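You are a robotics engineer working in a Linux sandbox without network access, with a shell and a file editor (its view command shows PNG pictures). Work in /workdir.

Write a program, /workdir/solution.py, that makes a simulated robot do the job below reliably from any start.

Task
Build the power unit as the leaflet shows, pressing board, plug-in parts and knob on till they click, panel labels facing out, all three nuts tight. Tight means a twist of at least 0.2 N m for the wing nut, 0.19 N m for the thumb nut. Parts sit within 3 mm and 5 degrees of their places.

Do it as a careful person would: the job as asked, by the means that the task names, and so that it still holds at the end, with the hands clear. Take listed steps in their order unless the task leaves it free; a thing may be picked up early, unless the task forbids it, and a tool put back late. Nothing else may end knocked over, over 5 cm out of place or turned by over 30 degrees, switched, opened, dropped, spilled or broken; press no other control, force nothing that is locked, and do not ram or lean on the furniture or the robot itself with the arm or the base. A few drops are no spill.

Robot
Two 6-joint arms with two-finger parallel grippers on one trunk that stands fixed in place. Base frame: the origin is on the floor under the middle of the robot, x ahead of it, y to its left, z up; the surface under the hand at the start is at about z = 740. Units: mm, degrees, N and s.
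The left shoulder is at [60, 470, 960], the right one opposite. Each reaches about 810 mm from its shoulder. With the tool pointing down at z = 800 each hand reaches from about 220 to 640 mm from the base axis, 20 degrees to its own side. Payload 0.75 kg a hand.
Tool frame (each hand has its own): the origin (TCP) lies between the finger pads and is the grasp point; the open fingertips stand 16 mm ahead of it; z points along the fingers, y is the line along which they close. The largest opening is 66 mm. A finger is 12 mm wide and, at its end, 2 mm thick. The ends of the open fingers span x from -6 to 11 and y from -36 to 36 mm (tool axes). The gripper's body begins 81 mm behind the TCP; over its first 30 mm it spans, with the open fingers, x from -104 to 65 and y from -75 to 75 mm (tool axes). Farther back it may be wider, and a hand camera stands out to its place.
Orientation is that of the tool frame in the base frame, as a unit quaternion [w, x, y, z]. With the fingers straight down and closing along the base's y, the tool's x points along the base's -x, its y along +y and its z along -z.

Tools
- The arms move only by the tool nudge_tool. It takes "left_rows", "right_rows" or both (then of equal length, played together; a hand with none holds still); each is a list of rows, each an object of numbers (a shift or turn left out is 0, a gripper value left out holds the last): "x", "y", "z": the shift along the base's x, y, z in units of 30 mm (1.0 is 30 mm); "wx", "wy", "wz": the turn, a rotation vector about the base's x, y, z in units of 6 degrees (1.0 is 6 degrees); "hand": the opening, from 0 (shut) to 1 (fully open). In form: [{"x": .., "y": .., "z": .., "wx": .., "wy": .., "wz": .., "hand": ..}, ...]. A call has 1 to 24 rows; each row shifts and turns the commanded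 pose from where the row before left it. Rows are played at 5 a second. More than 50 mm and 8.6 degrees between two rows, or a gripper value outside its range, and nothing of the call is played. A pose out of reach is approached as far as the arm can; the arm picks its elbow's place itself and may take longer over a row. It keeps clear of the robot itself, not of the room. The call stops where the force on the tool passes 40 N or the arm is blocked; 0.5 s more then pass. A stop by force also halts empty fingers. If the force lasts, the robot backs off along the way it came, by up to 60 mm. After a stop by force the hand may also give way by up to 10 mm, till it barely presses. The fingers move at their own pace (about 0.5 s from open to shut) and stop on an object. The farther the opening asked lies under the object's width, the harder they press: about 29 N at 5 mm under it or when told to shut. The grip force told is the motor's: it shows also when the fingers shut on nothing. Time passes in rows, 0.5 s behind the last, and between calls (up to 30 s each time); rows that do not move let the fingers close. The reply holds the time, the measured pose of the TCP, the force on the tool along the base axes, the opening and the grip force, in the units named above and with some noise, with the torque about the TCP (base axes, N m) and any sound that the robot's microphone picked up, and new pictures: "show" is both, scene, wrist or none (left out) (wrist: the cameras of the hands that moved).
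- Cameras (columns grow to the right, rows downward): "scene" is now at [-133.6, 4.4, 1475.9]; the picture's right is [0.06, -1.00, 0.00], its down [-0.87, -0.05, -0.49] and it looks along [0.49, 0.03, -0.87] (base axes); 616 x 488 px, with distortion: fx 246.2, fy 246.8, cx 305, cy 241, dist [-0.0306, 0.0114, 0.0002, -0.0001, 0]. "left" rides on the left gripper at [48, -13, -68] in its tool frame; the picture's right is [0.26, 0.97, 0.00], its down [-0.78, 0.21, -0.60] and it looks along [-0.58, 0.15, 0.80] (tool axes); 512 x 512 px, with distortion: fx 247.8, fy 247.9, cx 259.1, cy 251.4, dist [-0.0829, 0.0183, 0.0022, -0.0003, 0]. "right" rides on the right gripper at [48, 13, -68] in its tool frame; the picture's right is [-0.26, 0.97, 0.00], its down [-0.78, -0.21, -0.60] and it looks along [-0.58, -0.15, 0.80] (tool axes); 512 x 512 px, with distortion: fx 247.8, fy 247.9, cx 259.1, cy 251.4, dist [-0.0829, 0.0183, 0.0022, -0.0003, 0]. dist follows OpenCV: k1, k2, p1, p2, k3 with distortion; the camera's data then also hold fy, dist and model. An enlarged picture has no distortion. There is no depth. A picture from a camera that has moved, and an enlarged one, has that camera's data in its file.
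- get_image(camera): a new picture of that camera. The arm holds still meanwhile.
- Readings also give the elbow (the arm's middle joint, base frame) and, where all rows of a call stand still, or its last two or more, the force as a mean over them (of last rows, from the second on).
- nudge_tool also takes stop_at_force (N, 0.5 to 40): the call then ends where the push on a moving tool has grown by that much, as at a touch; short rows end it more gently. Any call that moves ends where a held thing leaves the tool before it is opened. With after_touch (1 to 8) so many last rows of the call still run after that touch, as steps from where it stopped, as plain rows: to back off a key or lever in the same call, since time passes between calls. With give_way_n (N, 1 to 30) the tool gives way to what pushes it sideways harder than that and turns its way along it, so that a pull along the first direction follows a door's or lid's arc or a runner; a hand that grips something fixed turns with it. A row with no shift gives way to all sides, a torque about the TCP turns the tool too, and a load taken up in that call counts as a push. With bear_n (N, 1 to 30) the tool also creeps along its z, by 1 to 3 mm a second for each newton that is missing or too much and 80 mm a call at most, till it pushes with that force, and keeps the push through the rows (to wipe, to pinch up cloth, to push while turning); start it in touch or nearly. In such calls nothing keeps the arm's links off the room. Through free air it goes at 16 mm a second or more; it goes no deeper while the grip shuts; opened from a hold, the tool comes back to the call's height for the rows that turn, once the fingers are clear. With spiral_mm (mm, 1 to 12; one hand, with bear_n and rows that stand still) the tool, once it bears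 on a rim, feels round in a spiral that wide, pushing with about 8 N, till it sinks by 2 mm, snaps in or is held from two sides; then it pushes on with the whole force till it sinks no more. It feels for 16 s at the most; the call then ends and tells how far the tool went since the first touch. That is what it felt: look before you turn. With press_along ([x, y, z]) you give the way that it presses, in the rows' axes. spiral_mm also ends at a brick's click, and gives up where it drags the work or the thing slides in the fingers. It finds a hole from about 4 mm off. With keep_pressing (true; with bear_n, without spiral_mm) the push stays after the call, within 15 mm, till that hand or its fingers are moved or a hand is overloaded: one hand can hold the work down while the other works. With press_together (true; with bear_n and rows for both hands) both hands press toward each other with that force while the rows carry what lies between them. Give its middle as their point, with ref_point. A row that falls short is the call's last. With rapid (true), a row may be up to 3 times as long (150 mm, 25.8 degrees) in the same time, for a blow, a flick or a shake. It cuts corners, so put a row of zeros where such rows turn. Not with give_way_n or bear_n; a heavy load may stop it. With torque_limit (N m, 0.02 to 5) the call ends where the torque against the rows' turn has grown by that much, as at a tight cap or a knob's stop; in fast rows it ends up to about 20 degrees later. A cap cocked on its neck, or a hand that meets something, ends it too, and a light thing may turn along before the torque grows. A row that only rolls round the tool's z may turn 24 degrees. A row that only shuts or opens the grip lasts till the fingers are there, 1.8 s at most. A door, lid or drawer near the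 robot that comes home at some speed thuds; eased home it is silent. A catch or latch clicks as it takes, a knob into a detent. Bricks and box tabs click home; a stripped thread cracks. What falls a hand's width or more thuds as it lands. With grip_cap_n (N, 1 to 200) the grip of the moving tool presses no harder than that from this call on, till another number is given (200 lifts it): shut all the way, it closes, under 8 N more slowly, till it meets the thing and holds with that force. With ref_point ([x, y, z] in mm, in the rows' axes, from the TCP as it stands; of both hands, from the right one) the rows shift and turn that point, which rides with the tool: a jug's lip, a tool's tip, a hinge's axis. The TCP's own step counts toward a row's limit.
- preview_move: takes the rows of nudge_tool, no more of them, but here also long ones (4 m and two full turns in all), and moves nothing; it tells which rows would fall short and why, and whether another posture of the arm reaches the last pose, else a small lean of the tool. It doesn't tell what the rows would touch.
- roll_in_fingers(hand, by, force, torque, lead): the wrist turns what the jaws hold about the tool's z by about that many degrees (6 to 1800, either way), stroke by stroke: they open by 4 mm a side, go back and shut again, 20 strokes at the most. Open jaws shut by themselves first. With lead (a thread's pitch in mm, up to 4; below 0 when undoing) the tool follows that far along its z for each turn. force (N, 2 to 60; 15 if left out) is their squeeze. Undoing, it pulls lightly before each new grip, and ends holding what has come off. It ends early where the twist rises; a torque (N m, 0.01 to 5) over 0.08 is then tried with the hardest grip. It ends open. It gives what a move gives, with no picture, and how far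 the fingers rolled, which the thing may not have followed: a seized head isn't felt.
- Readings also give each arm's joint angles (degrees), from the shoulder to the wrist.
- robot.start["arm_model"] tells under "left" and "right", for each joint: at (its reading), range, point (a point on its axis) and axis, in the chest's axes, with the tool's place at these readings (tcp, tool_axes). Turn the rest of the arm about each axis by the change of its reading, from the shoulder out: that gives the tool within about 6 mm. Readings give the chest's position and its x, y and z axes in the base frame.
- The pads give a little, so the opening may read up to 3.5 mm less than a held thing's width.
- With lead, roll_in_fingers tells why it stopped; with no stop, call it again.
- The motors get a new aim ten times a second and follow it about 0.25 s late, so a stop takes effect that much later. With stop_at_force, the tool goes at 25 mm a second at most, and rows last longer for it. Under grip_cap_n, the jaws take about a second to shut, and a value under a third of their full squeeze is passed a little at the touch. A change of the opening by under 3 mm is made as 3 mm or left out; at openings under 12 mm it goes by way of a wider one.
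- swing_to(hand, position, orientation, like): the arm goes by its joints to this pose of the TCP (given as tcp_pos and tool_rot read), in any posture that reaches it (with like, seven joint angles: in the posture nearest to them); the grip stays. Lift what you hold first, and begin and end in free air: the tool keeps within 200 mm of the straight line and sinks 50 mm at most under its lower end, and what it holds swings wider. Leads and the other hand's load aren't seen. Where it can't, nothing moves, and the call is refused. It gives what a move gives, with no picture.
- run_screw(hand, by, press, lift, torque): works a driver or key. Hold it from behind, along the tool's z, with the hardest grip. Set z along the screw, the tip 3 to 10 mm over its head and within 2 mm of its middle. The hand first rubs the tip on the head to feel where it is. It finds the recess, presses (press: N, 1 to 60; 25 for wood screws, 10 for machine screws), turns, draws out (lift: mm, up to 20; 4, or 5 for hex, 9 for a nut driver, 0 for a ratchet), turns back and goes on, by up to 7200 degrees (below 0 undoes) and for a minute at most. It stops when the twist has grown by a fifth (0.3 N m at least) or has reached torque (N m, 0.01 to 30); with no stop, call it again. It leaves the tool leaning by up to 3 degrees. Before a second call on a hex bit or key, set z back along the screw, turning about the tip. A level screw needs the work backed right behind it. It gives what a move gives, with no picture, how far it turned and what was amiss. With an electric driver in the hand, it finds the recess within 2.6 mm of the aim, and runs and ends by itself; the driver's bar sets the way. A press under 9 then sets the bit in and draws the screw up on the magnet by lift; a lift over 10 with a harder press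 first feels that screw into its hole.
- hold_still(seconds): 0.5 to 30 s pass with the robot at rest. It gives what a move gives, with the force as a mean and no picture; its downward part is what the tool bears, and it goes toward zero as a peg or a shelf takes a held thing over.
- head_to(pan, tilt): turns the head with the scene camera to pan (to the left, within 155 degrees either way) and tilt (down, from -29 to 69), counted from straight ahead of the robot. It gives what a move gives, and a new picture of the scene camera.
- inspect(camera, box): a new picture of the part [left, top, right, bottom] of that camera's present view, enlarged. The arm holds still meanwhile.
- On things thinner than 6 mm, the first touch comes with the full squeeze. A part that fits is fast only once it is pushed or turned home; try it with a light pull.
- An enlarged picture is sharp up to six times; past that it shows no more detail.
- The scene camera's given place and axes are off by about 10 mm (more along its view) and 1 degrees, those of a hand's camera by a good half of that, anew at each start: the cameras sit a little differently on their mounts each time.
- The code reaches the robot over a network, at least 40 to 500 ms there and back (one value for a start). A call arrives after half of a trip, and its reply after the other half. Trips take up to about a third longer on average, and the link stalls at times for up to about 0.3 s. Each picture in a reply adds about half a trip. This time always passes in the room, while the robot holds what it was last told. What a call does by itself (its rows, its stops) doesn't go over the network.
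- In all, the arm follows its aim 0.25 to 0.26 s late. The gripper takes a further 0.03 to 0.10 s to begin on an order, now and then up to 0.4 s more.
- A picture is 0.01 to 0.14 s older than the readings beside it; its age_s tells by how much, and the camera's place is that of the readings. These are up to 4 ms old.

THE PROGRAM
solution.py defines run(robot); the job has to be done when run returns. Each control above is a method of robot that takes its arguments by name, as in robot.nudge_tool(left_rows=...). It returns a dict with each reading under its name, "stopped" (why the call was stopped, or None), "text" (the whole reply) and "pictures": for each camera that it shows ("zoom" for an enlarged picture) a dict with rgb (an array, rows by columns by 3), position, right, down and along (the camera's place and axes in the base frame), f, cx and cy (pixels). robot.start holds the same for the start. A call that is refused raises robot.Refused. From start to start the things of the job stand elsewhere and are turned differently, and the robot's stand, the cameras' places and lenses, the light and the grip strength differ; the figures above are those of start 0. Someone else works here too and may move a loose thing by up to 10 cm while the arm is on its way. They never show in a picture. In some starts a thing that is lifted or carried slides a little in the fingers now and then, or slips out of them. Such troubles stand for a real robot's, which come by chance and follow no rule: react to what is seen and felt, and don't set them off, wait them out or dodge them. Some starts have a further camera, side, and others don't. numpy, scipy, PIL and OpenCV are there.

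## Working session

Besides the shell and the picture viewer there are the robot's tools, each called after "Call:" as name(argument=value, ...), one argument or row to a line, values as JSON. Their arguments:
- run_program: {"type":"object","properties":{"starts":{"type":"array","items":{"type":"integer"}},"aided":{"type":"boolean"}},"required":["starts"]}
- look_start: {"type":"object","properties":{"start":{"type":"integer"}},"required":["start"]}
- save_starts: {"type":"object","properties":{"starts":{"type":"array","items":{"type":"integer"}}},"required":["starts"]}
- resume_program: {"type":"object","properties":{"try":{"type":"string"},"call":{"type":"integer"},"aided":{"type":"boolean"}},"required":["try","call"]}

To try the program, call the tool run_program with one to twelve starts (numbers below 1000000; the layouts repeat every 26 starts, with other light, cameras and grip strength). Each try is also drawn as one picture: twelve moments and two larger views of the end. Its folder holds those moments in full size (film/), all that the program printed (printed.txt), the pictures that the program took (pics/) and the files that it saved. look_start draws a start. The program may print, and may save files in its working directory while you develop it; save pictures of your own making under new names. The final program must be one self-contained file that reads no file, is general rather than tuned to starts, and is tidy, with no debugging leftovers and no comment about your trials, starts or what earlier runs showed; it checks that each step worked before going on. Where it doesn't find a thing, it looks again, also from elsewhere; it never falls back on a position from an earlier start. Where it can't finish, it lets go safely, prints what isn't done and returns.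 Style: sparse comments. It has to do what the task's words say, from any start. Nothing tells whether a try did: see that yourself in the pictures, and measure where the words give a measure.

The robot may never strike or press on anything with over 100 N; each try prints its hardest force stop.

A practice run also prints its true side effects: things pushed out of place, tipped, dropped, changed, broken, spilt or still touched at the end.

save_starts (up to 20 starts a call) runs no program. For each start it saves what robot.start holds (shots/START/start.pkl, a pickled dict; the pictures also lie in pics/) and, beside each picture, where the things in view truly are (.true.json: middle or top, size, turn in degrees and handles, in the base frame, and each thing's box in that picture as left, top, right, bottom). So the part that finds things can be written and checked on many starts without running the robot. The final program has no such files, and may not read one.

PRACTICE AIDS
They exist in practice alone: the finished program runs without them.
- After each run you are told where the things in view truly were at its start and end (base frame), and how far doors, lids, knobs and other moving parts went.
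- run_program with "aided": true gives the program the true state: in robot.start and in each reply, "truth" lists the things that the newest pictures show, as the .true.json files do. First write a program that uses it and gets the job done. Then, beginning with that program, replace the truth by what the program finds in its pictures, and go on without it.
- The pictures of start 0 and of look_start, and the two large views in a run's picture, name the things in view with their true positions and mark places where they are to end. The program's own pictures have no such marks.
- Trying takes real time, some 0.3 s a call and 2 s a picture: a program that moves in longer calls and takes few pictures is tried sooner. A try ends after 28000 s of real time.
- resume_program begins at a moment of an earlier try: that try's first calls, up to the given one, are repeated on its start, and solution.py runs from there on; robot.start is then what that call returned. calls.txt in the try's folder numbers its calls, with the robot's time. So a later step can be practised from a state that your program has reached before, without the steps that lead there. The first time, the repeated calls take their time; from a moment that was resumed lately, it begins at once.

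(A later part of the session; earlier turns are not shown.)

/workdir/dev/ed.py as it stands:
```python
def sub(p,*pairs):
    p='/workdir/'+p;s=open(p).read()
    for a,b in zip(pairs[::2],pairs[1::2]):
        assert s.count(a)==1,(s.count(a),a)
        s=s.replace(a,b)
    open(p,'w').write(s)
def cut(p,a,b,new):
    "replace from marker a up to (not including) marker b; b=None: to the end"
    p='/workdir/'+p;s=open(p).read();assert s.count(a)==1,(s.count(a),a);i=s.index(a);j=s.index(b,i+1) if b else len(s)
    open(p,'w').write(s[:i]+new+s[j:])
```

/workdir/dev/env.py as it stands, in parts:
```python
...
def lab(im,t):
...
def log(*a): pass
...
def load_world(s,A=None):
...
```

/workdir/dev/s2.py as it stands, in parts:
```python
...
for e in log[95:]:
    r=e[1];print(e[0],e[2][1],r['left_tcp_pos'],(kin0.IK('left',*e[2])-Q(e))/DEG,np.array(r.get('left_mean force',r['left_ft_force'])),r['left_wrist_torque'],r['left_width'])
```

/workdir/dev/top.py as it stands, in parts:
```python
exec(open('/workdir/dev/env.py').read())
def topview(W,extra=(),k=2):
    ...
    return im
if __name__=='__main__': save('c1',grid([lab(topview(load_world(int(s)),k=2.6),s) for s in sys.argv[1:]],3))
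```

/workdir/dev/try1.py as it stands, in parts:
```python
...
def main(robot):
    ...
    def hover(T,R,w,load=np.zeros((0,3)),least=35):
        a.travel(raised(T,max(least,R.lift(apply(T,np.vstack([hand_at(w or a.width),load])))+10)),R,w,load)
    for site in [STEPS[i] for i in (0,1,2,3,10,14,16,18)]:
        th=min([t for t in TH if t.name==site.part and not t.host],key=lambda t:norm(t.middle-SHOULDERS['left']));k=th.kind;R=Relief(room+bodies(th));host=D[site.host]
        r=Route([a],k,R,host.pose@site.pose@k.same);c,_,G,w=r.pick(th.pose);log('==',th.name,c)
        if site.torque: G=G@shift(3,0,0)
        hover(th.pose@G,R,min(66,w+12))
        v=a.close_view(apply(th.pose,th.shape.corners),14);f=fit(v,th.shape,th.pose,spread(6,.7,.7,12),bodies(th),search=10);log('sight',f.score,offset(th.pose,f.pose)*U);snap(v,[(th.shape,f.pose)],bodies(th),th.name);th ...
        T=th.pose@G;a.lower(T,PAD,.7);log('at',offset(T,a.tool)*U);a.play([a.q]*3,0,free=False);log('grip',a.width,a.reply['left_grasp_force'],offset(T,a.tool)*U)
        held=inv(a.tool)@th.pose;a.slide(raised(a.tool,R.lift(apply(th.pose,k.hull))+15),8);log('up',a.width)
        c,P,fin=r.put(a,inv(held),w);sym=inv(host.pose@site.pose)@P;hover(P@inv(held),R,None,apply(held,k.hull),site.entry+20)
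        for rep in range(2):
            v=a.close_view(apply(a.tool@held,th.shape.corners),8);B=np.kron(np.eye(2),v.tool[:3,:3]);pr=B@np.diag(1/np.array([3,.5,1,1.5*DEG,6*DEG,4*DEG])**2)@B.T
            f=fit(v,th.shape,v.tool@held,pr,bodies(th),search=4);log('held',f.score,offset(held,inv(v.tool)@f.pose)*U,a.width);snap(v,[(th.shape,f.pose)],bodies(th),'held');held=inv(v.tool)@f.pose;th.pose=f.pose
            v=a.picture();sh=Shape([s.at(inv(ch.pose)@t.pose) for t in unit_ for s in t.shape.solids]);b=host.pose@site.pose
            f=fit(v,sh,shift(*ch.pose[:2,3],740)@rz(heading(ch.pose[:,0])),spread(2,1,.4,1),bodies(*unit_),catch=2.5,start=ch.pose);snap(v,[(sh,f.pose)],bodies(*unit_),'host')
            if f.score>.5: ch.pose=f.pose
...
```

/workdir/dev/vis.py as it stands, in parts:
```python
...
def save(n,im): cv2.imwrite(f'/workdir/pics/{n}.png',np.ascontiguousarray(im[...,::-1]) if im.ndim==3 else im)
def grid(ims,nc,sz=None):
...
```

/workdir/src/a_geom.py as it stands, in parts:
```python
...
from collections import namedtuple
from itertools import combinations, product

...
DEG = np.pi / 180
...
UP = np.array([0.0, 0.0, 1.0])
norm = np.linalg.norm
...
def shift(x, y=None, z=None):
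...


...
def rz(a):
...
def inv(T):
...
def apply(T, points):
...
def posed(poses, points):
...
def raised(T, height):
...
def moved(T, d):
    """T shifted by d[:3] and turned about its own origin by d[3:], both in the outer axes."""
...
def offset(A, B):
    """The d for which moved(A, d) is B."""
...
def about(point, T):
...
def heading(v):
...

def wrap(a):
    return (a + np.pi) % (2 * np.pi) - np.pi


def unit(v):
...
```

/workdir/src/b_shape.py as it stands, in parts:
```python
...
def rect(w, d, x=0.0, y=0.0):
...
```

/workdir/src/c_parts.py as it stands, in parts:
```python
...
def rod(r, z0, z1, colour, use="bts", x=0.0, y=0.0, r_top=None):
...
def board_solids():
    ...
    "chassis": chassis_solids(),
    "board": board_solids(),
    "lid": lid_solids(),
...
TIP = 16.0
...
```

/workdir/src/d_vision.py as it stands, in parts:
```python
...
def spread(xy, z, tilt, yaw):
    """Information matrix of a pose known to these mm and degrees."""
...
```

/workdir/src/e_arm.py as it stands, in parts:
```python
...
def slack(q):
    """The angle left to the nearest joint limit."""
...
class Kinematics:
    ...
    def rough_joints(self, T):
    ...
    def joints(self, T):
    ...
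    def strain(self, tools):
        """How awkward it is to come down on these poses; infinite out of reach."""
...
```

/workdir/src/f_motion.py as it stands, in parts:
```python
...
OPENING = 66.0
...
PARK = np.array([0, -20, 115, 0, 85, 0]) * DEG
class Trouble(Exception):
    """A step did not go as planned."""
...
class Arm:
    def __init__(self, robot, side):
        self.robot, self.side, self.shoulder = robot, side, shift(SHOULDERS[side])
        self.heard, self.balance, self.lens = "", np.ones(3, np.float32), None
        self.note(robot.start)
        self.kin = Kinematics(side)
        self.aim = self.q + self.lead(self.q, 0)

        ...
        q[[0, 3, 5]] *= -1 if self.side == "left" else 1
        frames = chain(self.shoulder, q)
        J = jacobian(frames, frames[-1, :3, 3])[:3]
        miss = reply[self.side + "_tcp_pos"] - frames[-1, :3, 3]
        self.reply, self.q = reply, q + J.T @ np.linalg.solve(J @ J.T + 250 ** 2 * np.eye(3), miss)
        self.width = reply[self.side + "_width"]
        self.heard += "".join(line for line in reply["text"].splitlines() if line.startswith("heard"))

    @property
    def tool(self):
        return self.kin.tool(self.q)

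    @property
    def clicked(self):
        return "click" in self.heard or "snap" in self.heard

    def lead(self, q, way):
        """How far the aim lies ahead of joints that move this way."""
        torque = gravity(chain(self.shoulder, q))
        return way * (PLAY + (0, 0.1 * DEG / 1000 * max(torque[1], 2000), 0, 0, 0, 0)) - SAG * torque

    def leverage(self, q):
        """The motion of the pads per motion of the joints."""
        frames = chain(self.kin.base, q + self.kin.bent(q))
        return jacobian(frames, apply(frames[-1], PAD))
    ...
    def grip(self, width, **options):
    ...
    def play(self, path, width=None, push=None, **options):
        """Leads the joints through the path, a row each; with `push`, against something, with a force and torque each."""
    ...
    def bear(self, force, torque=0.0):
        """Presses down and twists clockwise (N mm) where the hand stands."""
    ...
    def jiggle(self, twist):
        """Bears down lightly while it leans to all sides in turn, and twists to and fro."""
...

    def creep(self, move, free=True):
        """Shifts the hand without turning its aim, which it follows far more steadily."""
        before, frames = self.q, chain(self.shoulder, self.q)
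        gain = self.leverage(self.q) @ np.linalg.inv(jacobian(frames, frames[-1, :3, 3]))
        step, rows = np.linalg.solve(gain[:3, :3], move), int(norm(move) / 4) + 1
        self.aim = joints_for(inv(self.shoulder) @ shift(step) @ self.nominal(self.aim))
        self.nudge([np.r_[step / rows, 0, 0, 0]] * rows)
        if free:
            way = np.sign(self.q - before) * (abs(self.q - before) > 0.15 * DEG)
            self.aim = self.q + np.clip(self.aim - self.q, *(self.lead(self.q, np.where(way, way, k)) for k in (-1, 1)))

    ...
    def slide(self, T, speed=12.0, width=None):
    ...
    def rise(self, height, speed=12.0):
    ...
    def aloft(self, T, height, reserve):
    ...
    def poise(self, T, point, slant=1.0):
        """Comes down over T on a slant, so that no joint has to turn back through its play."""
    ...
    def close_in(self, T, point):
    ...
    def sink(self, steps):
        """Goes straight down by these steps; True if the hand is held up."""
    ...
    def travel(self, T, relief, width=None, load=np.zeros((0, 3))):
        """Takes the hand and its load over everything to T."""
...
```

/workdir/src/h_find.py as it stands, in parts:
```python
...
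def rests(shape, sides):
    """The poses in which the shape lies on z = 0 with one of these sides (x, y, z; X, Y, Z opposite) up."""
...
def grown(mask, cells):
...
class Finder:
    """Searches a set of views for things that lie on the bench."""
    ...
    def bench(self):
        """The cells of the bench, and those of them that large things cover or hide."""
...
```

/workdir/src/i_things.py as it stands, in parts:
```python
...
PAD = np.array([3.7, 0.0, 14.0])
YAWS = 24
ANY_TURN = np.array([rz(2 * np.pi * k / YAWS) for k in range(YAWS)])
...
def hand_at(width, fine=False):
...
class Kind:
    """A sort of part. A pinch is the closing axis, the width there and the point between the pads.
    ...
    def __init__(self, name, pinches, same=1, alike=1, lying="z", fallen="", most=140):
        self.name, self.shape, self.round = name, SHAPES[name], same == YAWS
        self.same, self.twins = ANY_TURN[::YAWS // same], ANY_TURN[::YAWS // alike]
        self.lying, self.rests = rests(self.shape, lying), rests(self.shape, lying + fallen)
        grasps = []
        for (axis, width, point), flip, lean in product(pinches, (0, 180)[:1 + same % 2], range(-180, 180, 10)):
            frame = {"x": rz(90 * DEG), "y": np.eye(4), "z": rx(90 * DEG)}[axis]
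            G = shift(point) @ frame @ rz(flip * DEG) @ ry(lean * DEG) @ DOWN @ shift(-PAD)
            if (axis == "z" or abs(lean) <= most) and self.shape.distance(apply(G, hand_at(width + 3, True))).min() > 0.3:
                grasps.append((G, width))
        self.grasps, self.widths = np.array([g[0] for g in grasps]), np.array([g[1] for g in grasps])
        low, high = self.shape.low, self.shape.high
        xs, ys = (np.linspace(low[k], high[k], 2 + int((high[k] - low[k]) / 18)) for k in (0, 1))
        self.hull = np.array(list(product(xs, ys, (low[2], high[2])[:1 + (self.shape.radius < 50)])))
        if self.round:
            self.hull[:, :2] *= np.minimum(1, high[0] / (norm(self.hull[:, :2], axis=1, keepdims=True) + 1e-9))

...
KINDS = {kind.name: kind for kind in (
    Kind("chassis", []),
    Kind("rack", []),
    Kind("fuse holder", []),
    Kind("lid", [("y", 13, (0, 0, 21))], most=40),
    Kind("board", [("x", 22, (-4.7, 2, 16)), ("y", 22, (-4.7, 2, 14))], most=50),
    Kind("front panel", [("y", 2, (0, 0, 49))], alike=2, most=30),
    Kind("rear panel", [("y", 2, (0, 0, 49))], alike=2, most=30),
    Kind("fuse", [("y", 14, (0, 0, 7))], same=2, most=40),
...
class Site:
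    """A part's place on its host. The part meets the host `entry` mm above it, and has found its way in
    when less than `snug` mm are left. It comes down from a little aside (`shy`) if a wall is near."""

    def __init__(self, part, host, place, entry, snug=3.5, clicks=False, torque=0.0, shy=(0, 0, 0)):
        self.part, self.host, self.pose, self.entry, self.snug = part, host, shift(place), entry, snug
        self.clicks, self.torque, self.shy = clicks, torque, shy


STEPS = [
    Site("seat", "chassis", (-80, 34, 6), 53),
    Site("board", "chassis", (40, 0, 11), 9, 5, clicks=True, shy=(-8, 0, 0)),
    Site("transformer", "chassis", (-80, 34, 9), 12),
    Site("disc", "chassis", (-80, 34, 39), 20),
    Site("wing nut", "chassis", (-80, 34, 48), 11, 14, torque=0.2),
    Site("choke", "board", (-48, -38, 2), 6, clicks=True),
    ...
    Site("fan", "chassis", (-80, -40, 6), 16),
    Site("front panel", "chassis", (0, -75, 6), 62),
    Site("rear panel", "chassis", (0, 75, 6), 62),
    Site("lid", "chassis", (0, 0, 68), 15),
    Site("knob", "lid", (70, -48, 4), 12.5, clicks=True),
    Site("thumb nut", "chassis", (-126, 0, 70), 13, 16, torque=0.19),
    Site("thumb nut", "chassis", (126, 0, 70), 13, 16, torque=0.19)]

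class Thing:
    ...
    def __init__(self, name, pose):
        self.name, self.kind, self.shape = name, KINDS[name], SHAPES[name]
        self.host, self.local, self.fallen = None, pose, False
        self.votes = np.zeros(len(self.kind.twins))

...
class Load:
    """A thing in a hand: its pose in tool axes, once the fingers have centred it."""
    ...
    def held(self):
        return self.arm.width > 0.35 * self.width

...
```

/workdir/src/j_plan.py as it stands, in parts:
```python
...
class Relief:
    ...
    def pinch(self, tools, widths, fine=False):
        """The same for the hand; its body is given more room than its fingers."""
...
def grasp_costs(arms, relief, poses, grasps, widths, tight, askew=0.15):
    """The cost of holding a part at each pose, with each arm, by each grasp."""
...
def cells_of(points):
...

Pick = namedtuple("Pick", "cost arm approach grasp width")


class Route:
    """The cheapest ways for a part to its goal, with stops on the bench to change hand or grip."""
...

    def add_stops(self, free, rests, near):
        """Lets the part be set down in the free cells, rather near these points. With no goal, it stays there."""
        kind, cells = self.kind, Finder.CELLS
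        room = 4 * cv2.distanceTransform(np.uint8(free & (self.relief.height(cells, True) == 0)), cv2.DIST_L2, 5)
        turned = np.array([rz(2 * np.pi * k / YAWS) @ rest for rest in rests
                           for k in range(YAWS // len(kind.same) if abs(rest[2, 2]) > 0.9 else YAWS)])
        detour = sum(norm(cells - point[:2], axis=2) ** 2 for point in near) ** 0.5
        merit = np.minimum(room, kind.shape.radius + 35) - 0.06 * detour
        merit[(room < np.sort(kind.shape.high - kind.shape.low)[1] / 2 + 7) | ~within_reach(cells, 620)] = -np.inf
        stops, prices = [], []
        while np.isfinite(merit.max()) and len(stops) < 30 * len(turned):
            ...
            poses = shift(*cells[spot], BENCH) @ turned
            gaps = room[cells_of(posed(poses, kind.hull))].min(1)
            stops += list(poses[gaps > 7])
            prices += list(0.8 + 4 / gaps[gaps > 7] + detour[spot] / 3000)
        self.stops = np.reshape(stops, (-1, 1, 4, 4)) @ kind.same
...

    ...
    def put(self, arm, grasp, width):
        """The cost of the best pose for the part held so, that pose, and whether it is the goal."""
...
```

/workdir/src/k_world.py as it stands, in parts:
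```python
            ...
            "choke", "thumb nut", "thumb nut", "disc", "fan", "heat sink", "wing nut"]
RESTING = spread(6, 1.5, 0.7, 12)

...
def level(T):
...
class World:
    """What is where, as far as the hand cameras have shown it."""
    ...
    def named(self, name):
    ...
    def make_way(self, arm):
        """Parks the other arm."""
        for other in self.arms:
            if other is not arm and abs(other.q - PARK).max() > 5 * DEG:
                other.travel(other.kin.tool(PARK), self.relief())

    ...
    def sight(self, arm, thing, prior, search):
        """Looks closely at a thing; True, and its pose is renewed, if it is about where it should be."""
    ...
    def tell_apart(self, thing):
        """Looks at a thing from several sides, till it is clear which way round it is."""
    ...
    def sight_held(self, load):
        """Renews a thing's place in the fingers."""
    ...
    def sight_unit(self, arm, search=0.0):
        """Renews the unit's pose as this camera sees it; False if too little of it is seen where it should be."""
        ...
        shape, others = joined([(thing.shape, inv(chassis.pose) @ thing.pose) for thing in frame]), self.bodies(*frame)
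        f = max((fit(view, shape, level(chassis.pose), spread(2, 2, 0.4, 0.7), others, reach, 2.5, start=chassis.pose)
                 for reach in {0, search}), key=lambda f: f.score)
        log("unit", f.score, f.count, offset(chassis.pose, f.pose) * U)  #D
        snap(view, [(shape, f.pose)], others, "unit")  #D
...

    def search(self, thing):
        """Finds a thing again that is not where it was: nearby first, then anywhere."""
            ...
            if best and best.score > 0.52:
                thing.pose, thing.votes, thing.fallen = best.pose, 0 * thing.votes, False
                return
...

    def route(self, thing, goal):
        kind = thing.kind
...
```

```bash
cd /workdir && cat > src/m_build.py <<'E'


# ---------------------------------------------------------------- handling parts

AIM_SHIFTS = np.array([(0, 0, 0), (0, 0, 0), (-1.2, 0, 0), (1.2, 0, 0), (0, 1.2, 0), (0, -1.2, 0), (-2.4, 0, 0), (2.4, 0, 0)])


class Hands:
    def __init__(self, robot):
        self.arms = [Arm(robot, side) for side in SHOULDERS]
        self.world, self.load = World(self.arms), None

    def opening(self, T, width, relief, most):
        """The widest opening that leaves the fingers clear of the neighbours."""
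        return next((min(width + room, OPENING) for room in range(most, 5, -2)
                     if relief.pinch(T, min(width + room, OPENING), True) < 0), width + 5)

    def hover(self, arm, T, relief, least, width=None):
        points = self.load.hull if self.load else np.zeros((0, 3))
        height = max(least, relief.lift(apply(T, np.vstack([hand_at(width or arm.width), points]))) + 12)
        self.world.make_way(arm)
        arm.travel(arm.aloft(T, height, 3.5), relief, width, points)

    def take(self, arm, T, width, name):
        """Comes down from the hover to T and grips."""
        arm.slide(arm.aloft(T, arm.tool[2, 3] - T[2, 3] - 6, 1.5))
        arm.poise(T, PAD, 0.6)
        arm.close_in(T, PAD)
        log("at", offset(T, arm.tool) * U)  #D
        if arm.tool[2, 3] > T[2, 3] + 3:
            raise Trouble(f"the fingers do not get down round the {name}")
        arm.grip(0)
        log("grip", arm.width, arm.reply[arm.side + "_grasp_force"])  #D
        if arm.width < 0.35 * width - 0.5 or abs(arm.width + 1.2 - width) > 3.5:
            arm.grip(width + 10)
            raise Trouble(f"a poor grip on the {name}")

    def pick(self, thing, route):
        world = self.world
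        for _ in range(4):
            cost, arm, approach, grasp, width = route.pick(thing.pose)
            if arm is None:
                raise Trouble(f"no way to grip the {thing.name} and bring it there")
            planned = thing.pose @ approach
            log("== pick", thing.name, cost, arm.side, width, np.arccos(-planned[2, 2] * 0.9999) / DEG)  #D
            self.hover(arm, planned, world.relief(), 35, self.opening(planned, width, route.relief, 30))
            if not world.sight(arm, thing, RESTING, 10):
                thing.lost = True
                raise Trouble(f"the {thing.name} is not where it was")
            if not thing.told:
                raise Trouble(f"the {thing.name} lies differently")
            if (abs(offset(planned, thing.pose @ approach)) < np.repeat((14, 12 * DEG), 3)).all():
                break
        else:
            raise Trouble(f"the {thing.name} is seen somewhere else each time")
        self.take(arm, thing.pose @ approach, width, thing.name)
        self.load = Load(arm, thing, grasp, width)
        arm.rise(max(route.relief.lift(apply(thing.pose, thing.kind.hull), True), 0) + 18, 8)
        self.check_load()

    def check_load(self):
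        if not self.load.held or not self.world.sight_held(self.load):
            raise Trouble(f"the {self.load.thing.name} has slipped")

    def let_go(self, relief):
        load, arm = self.load, self.load.arm
        arm.bear(0)
        load.thing.pose, self.load = arm.tool @ load.pose, None
        arm.grip(self.opening(arm.tool, max(load.width, arm.width), relief, 14))
        arm.rise(36, 10)

    def set_down(self, pose, relief):
        load, arm = self.load, self.load.arm
        self.hover(arm, pose @ inv(load.pose), relief, 32)
        self.check_load()
        T = pose @ inv(load.pose)
        arm.poise(raised(T, -2), PAD, 0)
        met = arm.sink([2.5] * 6)
        log("down", met, offset(T, arm.tool) * U)  #D
        if arm.tool[2, 3] > T[2, 3] + 5:
            self.world.free[cells_of(apply(pose, load.thing.kind.hull))] = False
            raise Trouble(f"something is in the way of the {load.thing.name}")
        self.let_go(relief)
        load.thing.pose = pose

    def carry(self, thing, route):
        """Takes a thing by the route's stops, till it is held fit for the goal, which is returned."""
        for _ in range(6):
            if not self.load:
                self.pick(thing, route)
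            cost, pose, there = route.put(self.load.arm, inv(self.load.pose), self.load.width)
            log("put", cost, there, pose[:3, 3])  #D
            if not np.isfinite(cost):
                raise Trouble(f"no place for the {thing.name} as it is held")
            if there:
                return pose
            self.set_down(pose, route.relief)
            if not len(route.goals):
                return pose
        raise Trouble(f"the {thing.name} does not come to lie right in the hand")

    def aim(self, site, local, relief):
        """Holds the part over its site, ever anew and a little elsewhere. Yields the tool's pose with the part in place."""
        world, load, arm = self.world, self.load, self.load.arm
        host = world.named(site.host)
        marks = load.thing.kind.hull * (1, 1, 0) * (len(load.thing.kind.same) < YAWS and not site.torque)

        def seated():
            return host.pose @ local @ inv(load.pose)

        self.hover(arm, host.pose @ shift(site.shy) @ local @ inv(load.pose), relief, site.entry + 34)
        for change in AIM_SHIFTS:
            self.check_load()
            if not world.sight_unit(arm, 8) and load.thing.shape.radius < 70:
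                world.named("chassis").lost = True
                raise Trouble("the unit is not where it was")
            aside = shift(seated()[:3, :3] @ change * (1, 1, 0) + (site.entry + 2) * UP)
            for again in range(3):
                arm.poise(aside @ seated(), load.pose[:3, 3])
                if not again:
                    self.check_load()
                    world.sight_unit(arm)
                arm.close_in(aside @ seated(), load.pose[:3, 3])
                log("at", offset(aside @ seated() @ load.pose, arm.tool @ load.pose) * U)  #D
                if arm.miss(aside @ seated(), apply(load.pose, marks)) < 0.7 + 0.2 * again:
                    break
            yield seated()
            arm.slide(arm.aloft(seated(), site.entry + 34, 3), 8)
        raise Trouble(f"the {site.part} does not go in")

    def feed(self, site, T):
        """Lowers the part into its site, feeling its way; True if it has got past the entry."""
        arm = self.load.arm

        def height():
            return (arm.tool @ self.load.pose - T @ self.load.pose)[2, 3]

        for _ in range(3):
            long = max(height() - 16, 0)
            arm.sink([3, 3, 3, *[long / (long // 12 + 1)] * int(np.ceil(long / 12)), 3, 3, 3, 3, 3])
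            before = height()
            log("sunk", offset(T @ self.load.pose, arm.tool @ self.load.pose) * U)  #D
            if before < site.snug:
                return True
            arm.jiggle(min(2 * DEG, 1.5 / self.load.thing.shape.radius))
            log("wiggled", offset(T @ self.load.pose, arm.tool @ self.load.pose) * U)  #D
            if height() > before - 1.2:
                break
        return height() < site.snug

    def insert(self, site, local, relief):
        """Puts the held part into its site and lets go."""
        load, arm = self.load, self.load.arm
        for T in self.aim(site, local, relief):
            arm.heard = ""
            if self.feed(site, T):
                break
        for force in (8, 14, 20) if site.clicks else ():
            if not arm.clicked:
                arm.bear(force)
                log("push", force, offset(T @ load.pose, arm.tool @ load.pose) * U, np.array(arm.reply[arm.side + "_ft_force"]))  #D
        self.let_go(relief)

    def press(self, arm, thing):
        """Presses on the part below with the fingertips, ever harder till it clicks."""
        top = apply(thing.pose, thing.kind.top)
        T = shift(top - apply(arm.tool, (PAD[0], 0, TIP))) @ arm.tool
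        arm.slide(arm.aloft(T, 34, 2))
        arm.grip(6)
        arm.poise(T, PAD, 0.5)
        arm.sink([3] * 5)
        for force in (12, 18, 24, 29, 34):
            if not arm.clicked:
                arm.bear(force)
                log("press", force, offset(T, arm.tool) * U, np.array(arm.reply[arm.side + "_ft_force"]))  #D
        arm.bear(0)
        arm.rise(25, 10)
        arm.grip(50)

    def screw(self, nut, torque, relief):
        """Gives the nut one stroke; True if it is tight."""
        kind, axis = nut.kind, nut.pose[:3, 3]
        upright, width = raised(kind.grasps[kind.grasps[:, 2, 2].argmin()], -1.5), kind.widths[0]
        arm = min(self.arms, key=lambda arm: norm(arm.shoulder[:3, 3] - axis))
        grasp = max(kind.same @ upright, key=lambda G: len(arm.stroke(plumb(nut.pose) @ rz(12 * DEG) @ G, axis, relief)))
        self.hover(arm, plumb(nut.pose) @ grasp, relief, 33, width + 14)
        if not self.world.sight(arm, nut, spread(3, 2, 2, 20), 6):
            raise Trouble(f"the {nut.name} is not seen on its thread")
        log("nut", (inv(self.world.named("chassis").pose) @ nut.pose)[:3, 3])  #D
        self.take(arm, plumb(nut.pose) @ grasp, width, nut.name)
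        held, path = inv(arm.tool) @ nut.pose, arm.stroke(arm.tool, nut.pose[:3, 3], relief)[1:]
        twist, strained = 0.0, 0
        while len(path) and twist < torque + 0.08 and strained < 14:
            rows, path = np.split(path, [1 if twist > 0.08 else 4])
            try:
                twist = arm.twist(rows)
            except Stopped:
                if twist < torque:
                    raise
                break
            strained += twist > torque - 0.02
            log("twist", twist, arm.width)  #D
        arm.bear(0)
        nut.pose = arm.tool @ held
        arm.grip(width + 14)
        arm.rise(30, 10)
        return twist >= torque + 0.04 or strained >= 14

    def drag(self, arm, T, move):
        """Pulls the unit along by the stud that the hand grips at T, just as hard as it takes."""
        chassis, way, force = self.world.named("chassis"), unit(move), 3.0
        local, before = inv(chassis.pose) @ T, chassis.pose
        self.hover(arm, T, self.world.relief(), 40, 26)
        if not self.world.sight_unit(arm, 8):
            chassis.lost = True
            raise Trouble("the unit is not where it was")
        self.take(arm, chassis.pose @ local, 6, "stud")
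        start, done, chassis.lost = arm.tool, 0.0, True
        for _ in range(70):
            arm.play([arm.kin.joints(shift(way * (done + 4)) @ start)], push=[np.r_[force * way, 0, 0, 0]])
            step = way @ (arm.tool - start)[:3, 3] - done
            done, force = done + step, np.clip(force + 0.25 * np.clip(6 - step, -6, 5), 2, 24)
            chassis.pose = dragged(before, apply(local, PAD), way, done)[-1]
            log("drag", done, force, offset(shift(way * done) @ start, arm.tool) * U, arm.width)  #D
            if done > norm(move) - 4:
                break
        arm.bear(0)
        arm.grip(26)
        arm.rise(60, 12)
        chassis.lost = not self.world.sight_unit(arm, 25)
E
cat > src/n_job.py <<'E'


# ---------------------------------------------------------------- the job

class Job:
    def __init__(self, robot):
        self.robot, self.hands = robot, Hands(robot)
        self.world, self.sites = self.hands.world, list(STEPS)

    def persist(self, step, *about):
        for _ in range(10):
            try:
                return step(*about)
            except (Trouble, self.robot.Refused) as trouble:
                log("!!! TROUBLE", trouble)  #D
                last = trouble
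                self.recover()
        raise Trouble(last)

    def recover(self):
        """Gets the hands clear after a mishap."""
        load = self.hands.load
        for arm in self.hands.arms:
            if not arm.parked:
                with suppress(Stopped):
                    arm.bear(0)
                    if load and load.arm is arm:
                        load.thing.pose = arm.tool @ load.pose
                        if not load.held:
                            load.thing.lost, load.thing.fallen, self.hands.load = True, True, None
                    elif arm.squeezing:
                        arm.grip(arm.width + 10)
                    lift = self.world.relief().pinch(arm.tool, arm.width)
                    arm.rise(np.clip(lift + 20, 10, 70), 10)

    def refind(self, thing):
        """Makes sure that it is known where the thing is, and which way round."""
        if thing.lost:
            self.world.search(thing)
        if not thing.told and not self.world.tell_apart(thing):
            thing.lost = True
            raise Trouble(f"the {thing.name} is not where it was")

    def put_aside(self, things, footprint=np.zeros((0, 3))):
        for thing in things:
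            log("== aside", thing.name)  #D
            if not self.hands.load:
                self.refind(thing)
            self.hands.carry(thing, self.world.route_aside(thing, footprint))

    def ready_unit(self, thing):
        """Frees the hands of other things, finds the unit if need be, and draws it within reach for the next part."""
        world, chassis, load = self.world, self.world.named("chassis"), self.hands.load
        if load and (load.thing is not thing or chassis.lost and len(thing.kind.rests)):
            self.put_aside([load.thing])
        self.refind(chassis)
        for _ in range(4):
            if self.hands.load or world.overreach(chassis.pose, self.sites[:1])[0] < 0:
                return
            pull = world.plan_pull(self.sites)
            if pull is None:
                return
            log("== pull", pull.arm.side, pull.move, [t.name for t in pull.blockers])  #D
            self.put_aside(pull.blockers, pull.footprint)
            self.hands.drag(pull.arm, pull.tool, pull.move)
            self.refind(chassis)

    def place(self, site, thing):
        world, hands, host = self.world, self.hands, self.world.named(site.host)
        self.ready_unit(thing)
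        if not hands.load:
            self.refind(thing)
        route = world.route(thing, site)
        if not hands.load and route.pick(thing.pose).arm is None:
            self.put_aside(*world.blockers(thing, site))
            route = world.route(thing, site)
        local, arm = inv(host.pose) @ hands.carry(thing, route), hands.load.arm
        hands.insert(site, local, route.relief)
        miss = self.misfit(arm, thing, host, local)
        if site.clicks and not arm.clicked and miss < 7:
            with suppress(Stopped):
                hands.press(arm, thing)
            miss = self.misfit(arm, thing, host, local)
        if not (site.clicks and arm.clicked) and miss > (1 if site.clicks else 8 if site.torque else 3):
            raise Trouble(f"the {thing.name} does not sit right")
        return local

    def misfit(self, arm, thing, host, local):
        """How far the part under the hand is seen to be from its place, a degree of tilt counting 0.6 mm."""
        self.world.sight_unit(arm)
        if not self.world.sight(arm, thing, spread(2, 2, 3, 3), 4):
            return np.inf
        d = offset(host.pose @ local, thing.pose)
        log("check", d * U, arm.heard)  #D
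        return max(norm(d[:3]), 0.6 * norm(d[3:5]) / DEG)

    def tighten(self, site, nut):
        self.ready_unit(nut)
        if not any(self.hands.screw(nut, site.torque, self.world.relief(nut)) for _ in range(25)):
            raise Trouble(f"the {nut.name} does not get tight")

    def build(self, site):
        host = self.world.named(site.host)
        thing = min((thing for thing in self.world.things if thing.name == site.part and not thing.host),
                    key=lambda thing: norm(thing.middle - host.middle))
        local = self.persist(self.place, site, thing)
        if site.torque:
            self.persist(self.tighten, site, thing)
            local = site.pose @ rz(heading((inv(host.pose) @ thing.pose)[:, 0]))
        thing.host, thing.local = host, local

    def work(self):
        self.persist(self.world.survey)
        while self.sites:
            checkpoint(self)  #D
            self.build(self.sites[0])
            del self.sites[0]

    def retire(self):
        if self.hands.load:
            self.put_aside([self.hands.load.thing])
        self.world.make_way(None)


def run(robot):
    job = Job(robot)
    try:
        job.work()
    except Trouble as trouble:
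        print(f"Stopped, because {trouble}. Not done:", ", ".join(site.part for site in job.sites))
    job.persist(job.retire)
E
cat > /tmp/e.py <<'E'
import sys;sys.path.insert(0,'/workdir/dev')
from ed import *
sub('src/a_geom.py','from itertools','from contextlib import suppress\nfrom itertools',
'def wrap(a):','''def plumb(T):
    return shift(T[:3, 3]) @ rz(heading(T[:, 0]))


def wrap(a):''')
sub('src/f_motion.py','''self.heard, self.balance, self.lens = "", np.ones(3, np.float32), None''','''self.heard, self.twists, self.balance, self.lens = "", [], np.ones(3, np.float32), None''',
'''    def lead(self''','''    @property
    def parked(self):
        return abs(self.q - PARK).max() < 5 * DEG

    @property
    def squeezing(self):
        return self.reply[self.side + "_grasp_force"] > 8

    def lead(self''',
'''    def creep(self''','''    def stroke(self, T, axis, relief):
        """The joint path that turns the hand from T clockwise about the upright axis, as far as it goes."""
        tools = np.array([about(axis, rz(-a * DEG)) @ T for a in range(0, 335, 5)])
        good = (slack(self.kin.rough_joints(tools)) > 0) & (relief.pinch(tools, 36, True) < 3)
        return np.array([self.kin.joints(T) for T in tools[:np.argmin(np.r_[good, False])]])

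    def twist(self, path):
        """Turns on along the path, bearing down lightly. Returns the twist beyond that of free running, N m."""
        self.play(path, push=[np.array([0, 0, -1.5, 0, 0, -1])] * len(path))
        self.twists.append(self.reply[self.side + "_wrist_torque"][2])
        return self.twists[-1] - np.median(self.twists)

    def creep(self''')
sub('src/i_things.py','''self.host, self.local, self.fallen = None, pose, False''','''self.host, self.local, self.lost, self.fallen = None, pose, False, False''',
'''        if self.round:
''','''        self.top = np.r_[pinches[0][2][:2] if pinches else (0, 0), high[2]]
        if self.round:
''',
'''    Kind("chassis", []),''','''    Kind("chassis", []),
    Kind("stud", [("y", 6, (0, 0, 6.5))], same=YAWS, most=40),''',
'''if a wall is near."""''','''if a wall is near.
    Beyond `reach` from the shoulder, the unit is drawn nearer first."""''',
'shy=(0, 0, 0)):','shy=(0, 0, 0), reach=620):','self.torque, self.shy = clicks, torque, shy','self.torque, self.shy, self.reach = clicks, torque, shy, reach',
'6), 53)','6), 53, reach=655)','shy=(-8, 0, 0))','shy=(-8, 0, 0), reach=655)','9), 12)','9), 12, reach=655)','39), 20)','39), 20, reach=655)',
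'11, 14, torque=0.2)','11, 7.5, torque=0.2, reach=582)','-75, 6), 62)','-75, 6), 62, reach=595)','(0, 75, 6), 62)','(0, 75, 6), 62, reach=595)',
'(-126, 0, 70), 13, 16, torque=0.19)','(-126, 0, 70), 13, 9.5, torque=0.19, reach=578)','(126, 0, 70), 13, 16, torque=0.19)','(126, 0, 70), 13, 9.5, torque=0.19, reach=578)',
'return self.arm.width > 0.35 * self.width','return self.arm.width > 0.35 * self.width - 0.5')
sub('src/c_parts.py','''    "board": board_solids(),''','''    "stud": [rod(3, 0, 13, "white")],
    "board": board_solids(),''')
sub('src/j_plan.py','''Pick = namedtuple("Pick", "cost arm approach grasp width")
''','''def room_in(free):
    """Each cell's distance from the nearest one that is not free."""
    return 4 * cv2.distanceTransform(np.uint8(free), cv2.DIST_L2, 5)


def meets(footprints, things):
    """Whether each of the things is in the way of each set of points."""
    return np.array([norm((footprints - thing.middle)[..., :2], axis=-1).min(-1) < thing.shape.radius + 12
                     for thing in things]).reshape(len(things), *footprints.shape[:-2])


def dragged(pose, stud, way, length):
    """The unit's poses as it is pulled along by a stud, about every 10 mm."""
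    poses, steps, gyration = [pose], int(abs(length) / 10.01) + 1, 110
    for _ in range(steps):
        lever = np.cross(UP, poses[-1][:3, :3] @ stud) / gyration
        slip = way - lever * (lever @ way) / (1 + lever @ lever)
        poses.append(moved(poses[-1], length / steps * np.r_[slip, 0, 0, lever @ slip / gyration]))
    return np.array(poses)


Pick = namedtuple("Pick", "cost arm approach grasp width")
Pull = namedtuple("Pull", "arm tool move blockers footprint")
''',
'def add_stops(self, free, rests, near):','def add_stops(self, free, rests, near, crowd=()):',
'''rather near these points. With no goal, it stays there."""''','''rather near these points and away from the crowd.
        With no goal, it stays there."""''',
'room = 4 * cv2.distanceTransform(np.uint8(free & (self.relief.height(cells, True) == 0)), cv2.DIST_L2, 5)','room = room_in(free & (self.relief.height(cells, True) == 0))',
'''- 0.06 * detour
''','''- 0.06 * detour
        merit += 60 * (kind.name == "board") * np.all([norm(cells - at[:2], axis=2) < 665 for at in SHOULDERS.values()], 0)
''',
'''            gaps = room[cells_of(posed(poses, kind.hull))].min(1)
''','''            gaps, crowding = room[cells_of(posed(poses, kind.hull))].min(1), meets(posed(poses, kind.hull), crowd).sum(0)
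''','+ detour[spot] / 3000)','+ 1.5 * crowding[gaps > 7] + detour[spot] / 3000)')
sub('src/k_world.py','abs(other.q - PARK).max() > 5 * DEG','not other.parked',
'''thing.pose, thing.votes, thing.fallen = best.pose, 0 * thing.votes, False''','''thing.pose, thing.votes, thing.lost = best.pose, 0 * thing.votes, False''',
'''        f = max((fit(view, shape, level(chassis.pose), spread(2, 2, 0.4, 0.7), others, reach, 2.5, start=chassis.pose)
                 for reach in {0, search}), key=lambda f: f.score)
''','''        prior, yaws = (spread(12, 2, 0.4, 6), (0, -3, 3, -6, 6)) if search > 10 else (spread(2, 2, 0.4, 0.7), [0])
        starts = [about(apply(arm.tool, PAD), rz(yaw * DEG)) @ chassis.pose for yaw in yaws]
        f = max((fit(view, shape, level(T), prior, others, reach, 2.5, start=T) for T, reach in product(starts, {0, search})),
                key=lambda f: f.score)
''',
'''RESTING = ''','''STUDS = [shift(-126, 0, 70), shift(126, 0, 70)]
UNIT_OUTLINE = np.vstack([np.linspace((*a, 0), (*b, 0), 24) for corners in (rect(268, 164), rect(64, 28, 70, -96))
                          for a, b in zip(corners, np.roll(corners, 1, 0))])
RESTING = ''')
cut('src/k_world.py','    def route(self, thing, goal):',None,'''    def loose(self, *without):
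        """The small parts that lie on the bench."""
        return [thing for thing in self.things
                if not thing.host and thing.shape.radius < 45 and thing.name != "fuse" and thing not in without]

    def route(self, thing, site, crowd=()):
        kind, goal = thing.kind, self.named(site.host).pose @ site.pose
        route = Route(self.arms, kind, self.relief(thing, *crowd), goal @ (ANY_TURN if site.torque else kind.same))
        if len(kind.rests):
            route.add_stops(self.free, [np.eye(4), *thing.as_it_lies], [thing.middle, goal[:3, 3]], crowd)
        return route

    def route_aside(self, thing, footprint):
        route, taken = Route(self.arms, thing.kind, self.relief(thing), np.zeros((0, 4, 4))), np.zeros_like(self.free)
        taken[cells_of(footprint)] = True
        route.add_stops(self.free & ~grown(taken, 8), thing.as_it_lies or [np.eye(4)], [thing.middle])
        return route

    def blockers(self, thing, site):
        """The parts that leave this one no route, and the ground that it needs."""
        crowd, poses = self.loose(thing), [thing.pose]
        route = self.route(thing, site, crowd)
        while len(poses) < 5:
            pick = route.pick(poses[-1])
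            if pick.arm is None:
                raise Trouble(f"the {thing.name} or its place is out of reach")
            _, pose, there = route.put(pick.arm, pick.grasp, pick.width)
            if there:
                break
            poses.append(pose)
        ground = posed(np.array(poses), thing.kind.hull)
        blockers = list(compress(crowd, meets(ground[1:], crowd).any(1)))
        return blockers or sorted(crowd, key=lambda other: norm(other.middle - thing.middle))[:1], ground

    def overreach(self, poses, sites):
        """By how far the sites are out of easy reach, with the unit at each of the poses."""
        chassis, excess = self.named("chassis"), []
        for site in sites:
            place = next((step.pose for step in STEPS if step.part == site.host), np.eye(4)) @ site.pose
            part, shoulders = self.named(site.part), list(SHOULDERS.values())
            if part.shape.radius > 110:
                shoulders = [min(shoulders, key=lambda shoulder: norm(shoulder - part.middle))]
            excess.append(np.min([norm((poses @ place)[..., :2, 3] - at[:2], axis=-1) for at in shoulders], 0) - site.reach)
        return np.array(excess)

    def plan_pull(self, sites):
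        """The pull on a stud that does most to bring the sites within reach, above all the first."""
        chassis, crowd, options = self.named("chassis"), self.loose(), []
        fixed = self.relief(chassis, *crowd, *[thing for thing in self.things if thing.host])
        room = room_in(self.free & (fixed.height(Finder.CELLS, True) == 0))
        weights = np.array([10] + [1.5 if site.torque else 0.4 for site in sites[1:]])
        for stud, way in product(STUDS, ANY_TURN[:, :3, 0]):
            poses = dragged(level(chassis.pose), stud[:3, 3], way, 180)
            ground = posed(poses, UNIT_OUTLINE)
            gaps, met = room[cells_of(ground)].min(1), np.maximum.accumulate(meets(ground, crowd), axis=1)
            met &= np.array([[gaps_to[1:].min() < gaps_to[0] + 1] for gaps_to in
                             (norm((ground - thing.middle)[..., :2], axis=-1).min(1) for thing in crowd)], bool).reshape(-1, 1)
            want = weights @ np.maximum(self.overreach(poses, sites) + 25, 0)
            cost = want + 50 * met.sum(0) + 3 * np.arange(len(poses))
            clear = np.minimum.accumulate(gaps) >= min(14, gaps[0] - 1)
            options += [(cost[k], stud, 10 * k * way, met[:, k], ground[:k + 1]) for k in np.flatnonzero(clear & (want < want[0] - 50))]
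        kind, relief = KINDS["stud"], self.relief()
        grasps = (kind.same[:, None] @ kind.grasps).reshape(-1, 4, 4)
        holds = grasp_costs(self.arms, relief, chassis.pose @ STUDS, grasps, np.full(len(grasps), 16), True)
        for _, stud, move, met, ground in sorted(options, key=lambda option: option[0]):
            tools = chassis.pose @ stud @ grasps
            cost = holds[int(stud is STUDS[1])] + [arm.kin.strain(shift(move) @ tools) for arm in self.arms]
            a, g = np.unravel_index(cost.argmin(), cost.shape)
            if cost.min() < 2.5:
                return Pull(self.arms[a], tools[g], move, list(compress(crowd, met)), ground)
        return None
''')
sub('src/a_geom.py','combinations, product','combinations, compress, product')
E
python3 /tmp/e.py; cat > dev/p2.py <<'E'
# offline dry run of the job's planning, with motions stubbed
exec(open('/workdir/dev/top.py').read().split("if __name__")[0])
tl=lambda T:round(np.arccos(min(1,-T[2,2]))/DEG)
OUT=[]
class Dry:
    load=None
    def carry(s,th,r):
        for k in range(5):
            c,a,AP,G,w=r.pick(th.pose)
            if a is None: raise Trouble('XXX')
            c2,P,fin=r.put(a,G,w);OUT.append('~'*int(norm(offset(AP,G)[3:])/.19)+f'{a.side[0].upper()}{round(tl(th.pose@G)/10) or ""}>{round(tl(P@G)/10) or ""}');th.pose=P
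            if k==0: c0=c
            if fin or not len(r.goals): OUT.append('(%.1f)'%c0 if c0>3.5 else '');return P
    def drag(s,arm,T,move):
        ch=W.named('chassis');ch.pose=dragged(ch.pose,apply(inv(ch.pose)@T,PAD),unit(move),norm(move))[-1];OUT.append(f'[{arm.side[0]}{tl(T)} {move[0]:.0f},{move[1]:.0f}]')
ims=[]
for s in sys.argv[1:]:
    W=load_world(int(s));OUT.clear();t0=time.process_time();J=Job.__new__(Job);J.world,J.hands,J.sites=W,Dry(),list(STEPS);J.refind=lambda t:0;P0=W.named('chassis').pose
    pa=J.put_aside
    def aside(ts,f):
        for t in ts: OUT.append('{'+t.name[:4]);pa([t],f);OUT.append('}')
    J.put_aside=aside
    for site in STEPS:
        host=W.named(site.host);th=min([t for t in W.things if t.name==site.part and not t.host],key=lambda t:norm(t.middle-host.middle));OUT.append(' '+site.part[:3]+':')
        try:
            J.ready_unit(th);r=W.route(th,site)
            if W.overreach(W.named('chassis').pose,[site])[0]>0: OUT.append('FAR')
            if r.pick(th.pose).arm is None: J.put_aside(*W.blockers(th,site));r=W.route(th,site)
            J.hands.carry(th,r)
        except Trouble as e: OUT.append('!!!'+str(e)[-12:])
        th.host,th.local=host,site.pose;del J.sites[0]
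    d=offset(P0,W.named('chassis').pose);print(s,round(time.process_time()-t0),''.join(OUT),'moved %.0f %.0f'%(norm(d[:3]),d[5]/DEG));ims.append(lab(topview(W,k=2.6),s))
save('c1',grid(ims,3))
E
echo "def checkpoint(*a): pass" >> dev/env.py; (python3 dev/p2.py 0 1 4 5 9 > /tmp/a.txt 2>&1 & python3 dev/p2.py 12 18 20 24 >/tmp/b.txt 2>&1; wait; cat /tmp/a.txt /tmp/b.txt)
```

```text
Traceback (most recent call last):
  File "/workdir/dev/p2.py", line 26, in <module>
    J.ready_unit(th);r=W.route(th,site)
                       ~~~~~~~^^^^^^^^^
  File "/workdir/src/k_world.py", line 249, in route
    route.add_stops(self.free, [np.eye(4), *thing.as_it_lies], [thing.middle, goal[:3, 3]], crowd)
                                            ^^^^^^^^^^^^^^^^
AttributeError: 'Thing' object has no attribute 'as_it_lies'
Traceback (most recent call last):
  File "/workdir/dev/p2.py", line 26, in <module>
    J.ready_unit(th);r=W.route(th,site)
                       ~~~~~~~^^^^^^^^^
  File "/workdir/src/k_world.py", line 249, in route
    route.add_stops(self.free, [np.eye(4), *thing.as_it_lies], [thing.middle, goal[:3, 3]], crowd)
                                            ^^^^^^^^^^^^^^^^
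AttributeError: 'Thing' object has no attribute 'as_it_lies'
```

```bash
cd /workdir && cat > /tmp/e.py <<'E'
import sys;sys.path.insert(0,'/workdir/dev')
from ed import *
sub('src/i_things.py','''    @property
    def told(self):''','''    @property
    def as_it_lies(self):
        """Its resting pose, in a list, unless that is upright."""
        return [T for T in (rest @ twin for rest, twin in product(self.kind.rests[1:], self.kind.twins))
                if T[2, :3] @ self.pose[2, :3] > 0.9][:1]

    @property
    def told(self):''','''"front panel", [("y", 2, (0, 0, 49))], alike=2,''','''"front panel", [("y", 2, (0, 0, 49))], alike=2, lying="",''','''"rear panel", [("y", 2, (0, 0, 49))], alike=2,''','''"rear panel", [("y", 2, (0, 0, 49))], alike=2, lying="",''')
E
python3 /tmp/e.py; cat > dev/pp.sh <<'E'
#!/bin/bash
cd /workdir;A=();B=();i=0;for s in "$@";do if ((i++%2));then A+=($s);else B+=($s);fi;done
python3 dev/p2.py ${A[@]} >/tmp/a.txt 2>&1 & python3 dev/p2.py ${B[@]} >/tmp/b.txt 2>&1;wait;cat /tmp/b.txt /tmp/a.txt
E
chmod +x dev/pp.sh; dev/pp.sh 0 1 4 5 9 12 18 20 24
```

```text
0 7  sea:L1>1 boa:L3>3L> tra:L> dis:L1>1 win:R>L> cho:R>L> cap:L>L4>5L>(4.0) cap:~R4>5L>(4.0) hea:R>L1>1 rel:R4>5L> fus:L> fus:L> ter:L>L4>5L>(4.0) fan:L2>2 fro:L> rea:L> lid:L> kno:R4>4L> thu:L> thu:L> moved 0 0
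4 10  sea:L> boa:{tranL>}{discR>}R>L> tra:L> dis:R>L> win:R1>1L> cho:R>L> cap:!!!out of reach cap:R2>2R4>5L>(4.7) hea:R>L2>2 rel:R4>5L> fus:L2>2 fus:L2>2 ter:R1>1 fan:R2>2L> fro:L> rea:L1>1 lid:L> kno:R2>2 thu:R>L> thu:[l20 -49,-49]R> moved 54 -13
9 7  sea:L1>1 boa:R4>4(3.7) tra:L1>1 dis:L1>1 win:[l0 -164,44]R>L> cho:R4>4L> cap:~R4>5L>(4.0) cap:R>R4>5R5>5(10.0) hea:!!!out of reach rel:R1>1R4>5L>(4.2) fus:R>L1>1 fus:R>L1>1 ter:R4>5R> fan:R4>4 fro:L> rea:L> lid:L> kno:R2>2 thu:L1>1 thu:[l20 -71,-71]R> moved 114 12
18 5  sea:L1>1 boa:L2>2 tra:L> dis:L2>2 win:R2>2L> cho:R2>2L> cap:L4>5L> cap:R4>5L> hea:~L4>4L>(3.8) rel:R>R4>5L>(4.1) fus:L> fus:L> ter:R4>5L> fan:R2>2L> fro:L> rea:L> lid:L> kno:R1>1L> thu:L1>1 thu:R1>1L> moved 0 0
24 9  sea:L> boa:{termR>}R>L3>3(3.6) tra:L> dis:L> win:R>L> cho:R>L1>1 cap:R5>4L> cap:R4>5L> hea:R>L1>1 rel:[l30 -113,65]R>R4>5L2>2(5.2) fus:R>L2>2 fus:L2>2 ter:R4>5R3>3(5.9) fan:R> fro:L> rea:L> lid:L> kno:L1>1 thu:R> thu:R>L4>4(4.5) moved 95 25
1 7  sea:L> boa:R>R3>3 tra:L> dis:L> win:L> cho:R>L> cap:L1>1L4>5L>(4.5) cap:L>L4>5L>(4.1) hea:R1>1L2>2 rel:R1>1R4>5L>(4.2) fus:L2>2 fus:L2>2 ter:~~L5>4L>(4.7) fan:R>L4>4(4.3) fro:L> rea:L1>1 lid:L> kno:R>L> thu:R>L> thu:[r10 -43,-25]R2>2 moved 35 -10
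5 10  sea:L2>2 boa:{tranL>}{relaL>}R3>3L1>1 tra:L2>2 dis:R1>1L2>2 win:[l40 -116,31]R1>1L> cho:R1>1L1>1 cap:R4>5L> cap:R>R4>5L>(4.2) hea:R3>3L> rel:L4>5L1>1(3.8) fus:R1>1L> fus:R1>1L> ter:{termL>}[l0 -97,26]L>L5>4L>(4.1) fan:R1>1L1>1 fro:L1>1 rea:L> lid:L> kno:R>L> thu:[l10 -43,25]R>L> thu:R>L> moved 129 -16
12 7  sea:L> boa:R3>3L1>1 tra:L> dis:L> win:L> cho:R>L> cap:R>L4>5L>(4.0) cap:~R4>5L>(4.0) hea:R1>1L> rel:~~R5>4L>(4.8) fus:L> fus:L> ter:L1>1R5>4L>(4.4) fan:R>L1>1 fro:L> rea:L> lid:L> kno:L> thu:[l10 -35,20]R1>1L> thu:R>L> moved 35 6
20 6  sea:L> boa:R3>3 tra:L> dis:L> win:R1>1L> cho:R>L1>1 cap:R4>5L1>1(3.9) cap:[r20 -106,28]R5>4L1>1(3.6) hea:[r10 -60,0]R1>1 rel:R5>4R2>2(4.4) fus:R1>1 fus:R1>1 ter:R>R4>5L>(4.0) fan:R>L> fro:L> rea:[l0 -87,23]L> lid:L> kno:R> thu:R1>1L> thu:R> moved 120 -18
```

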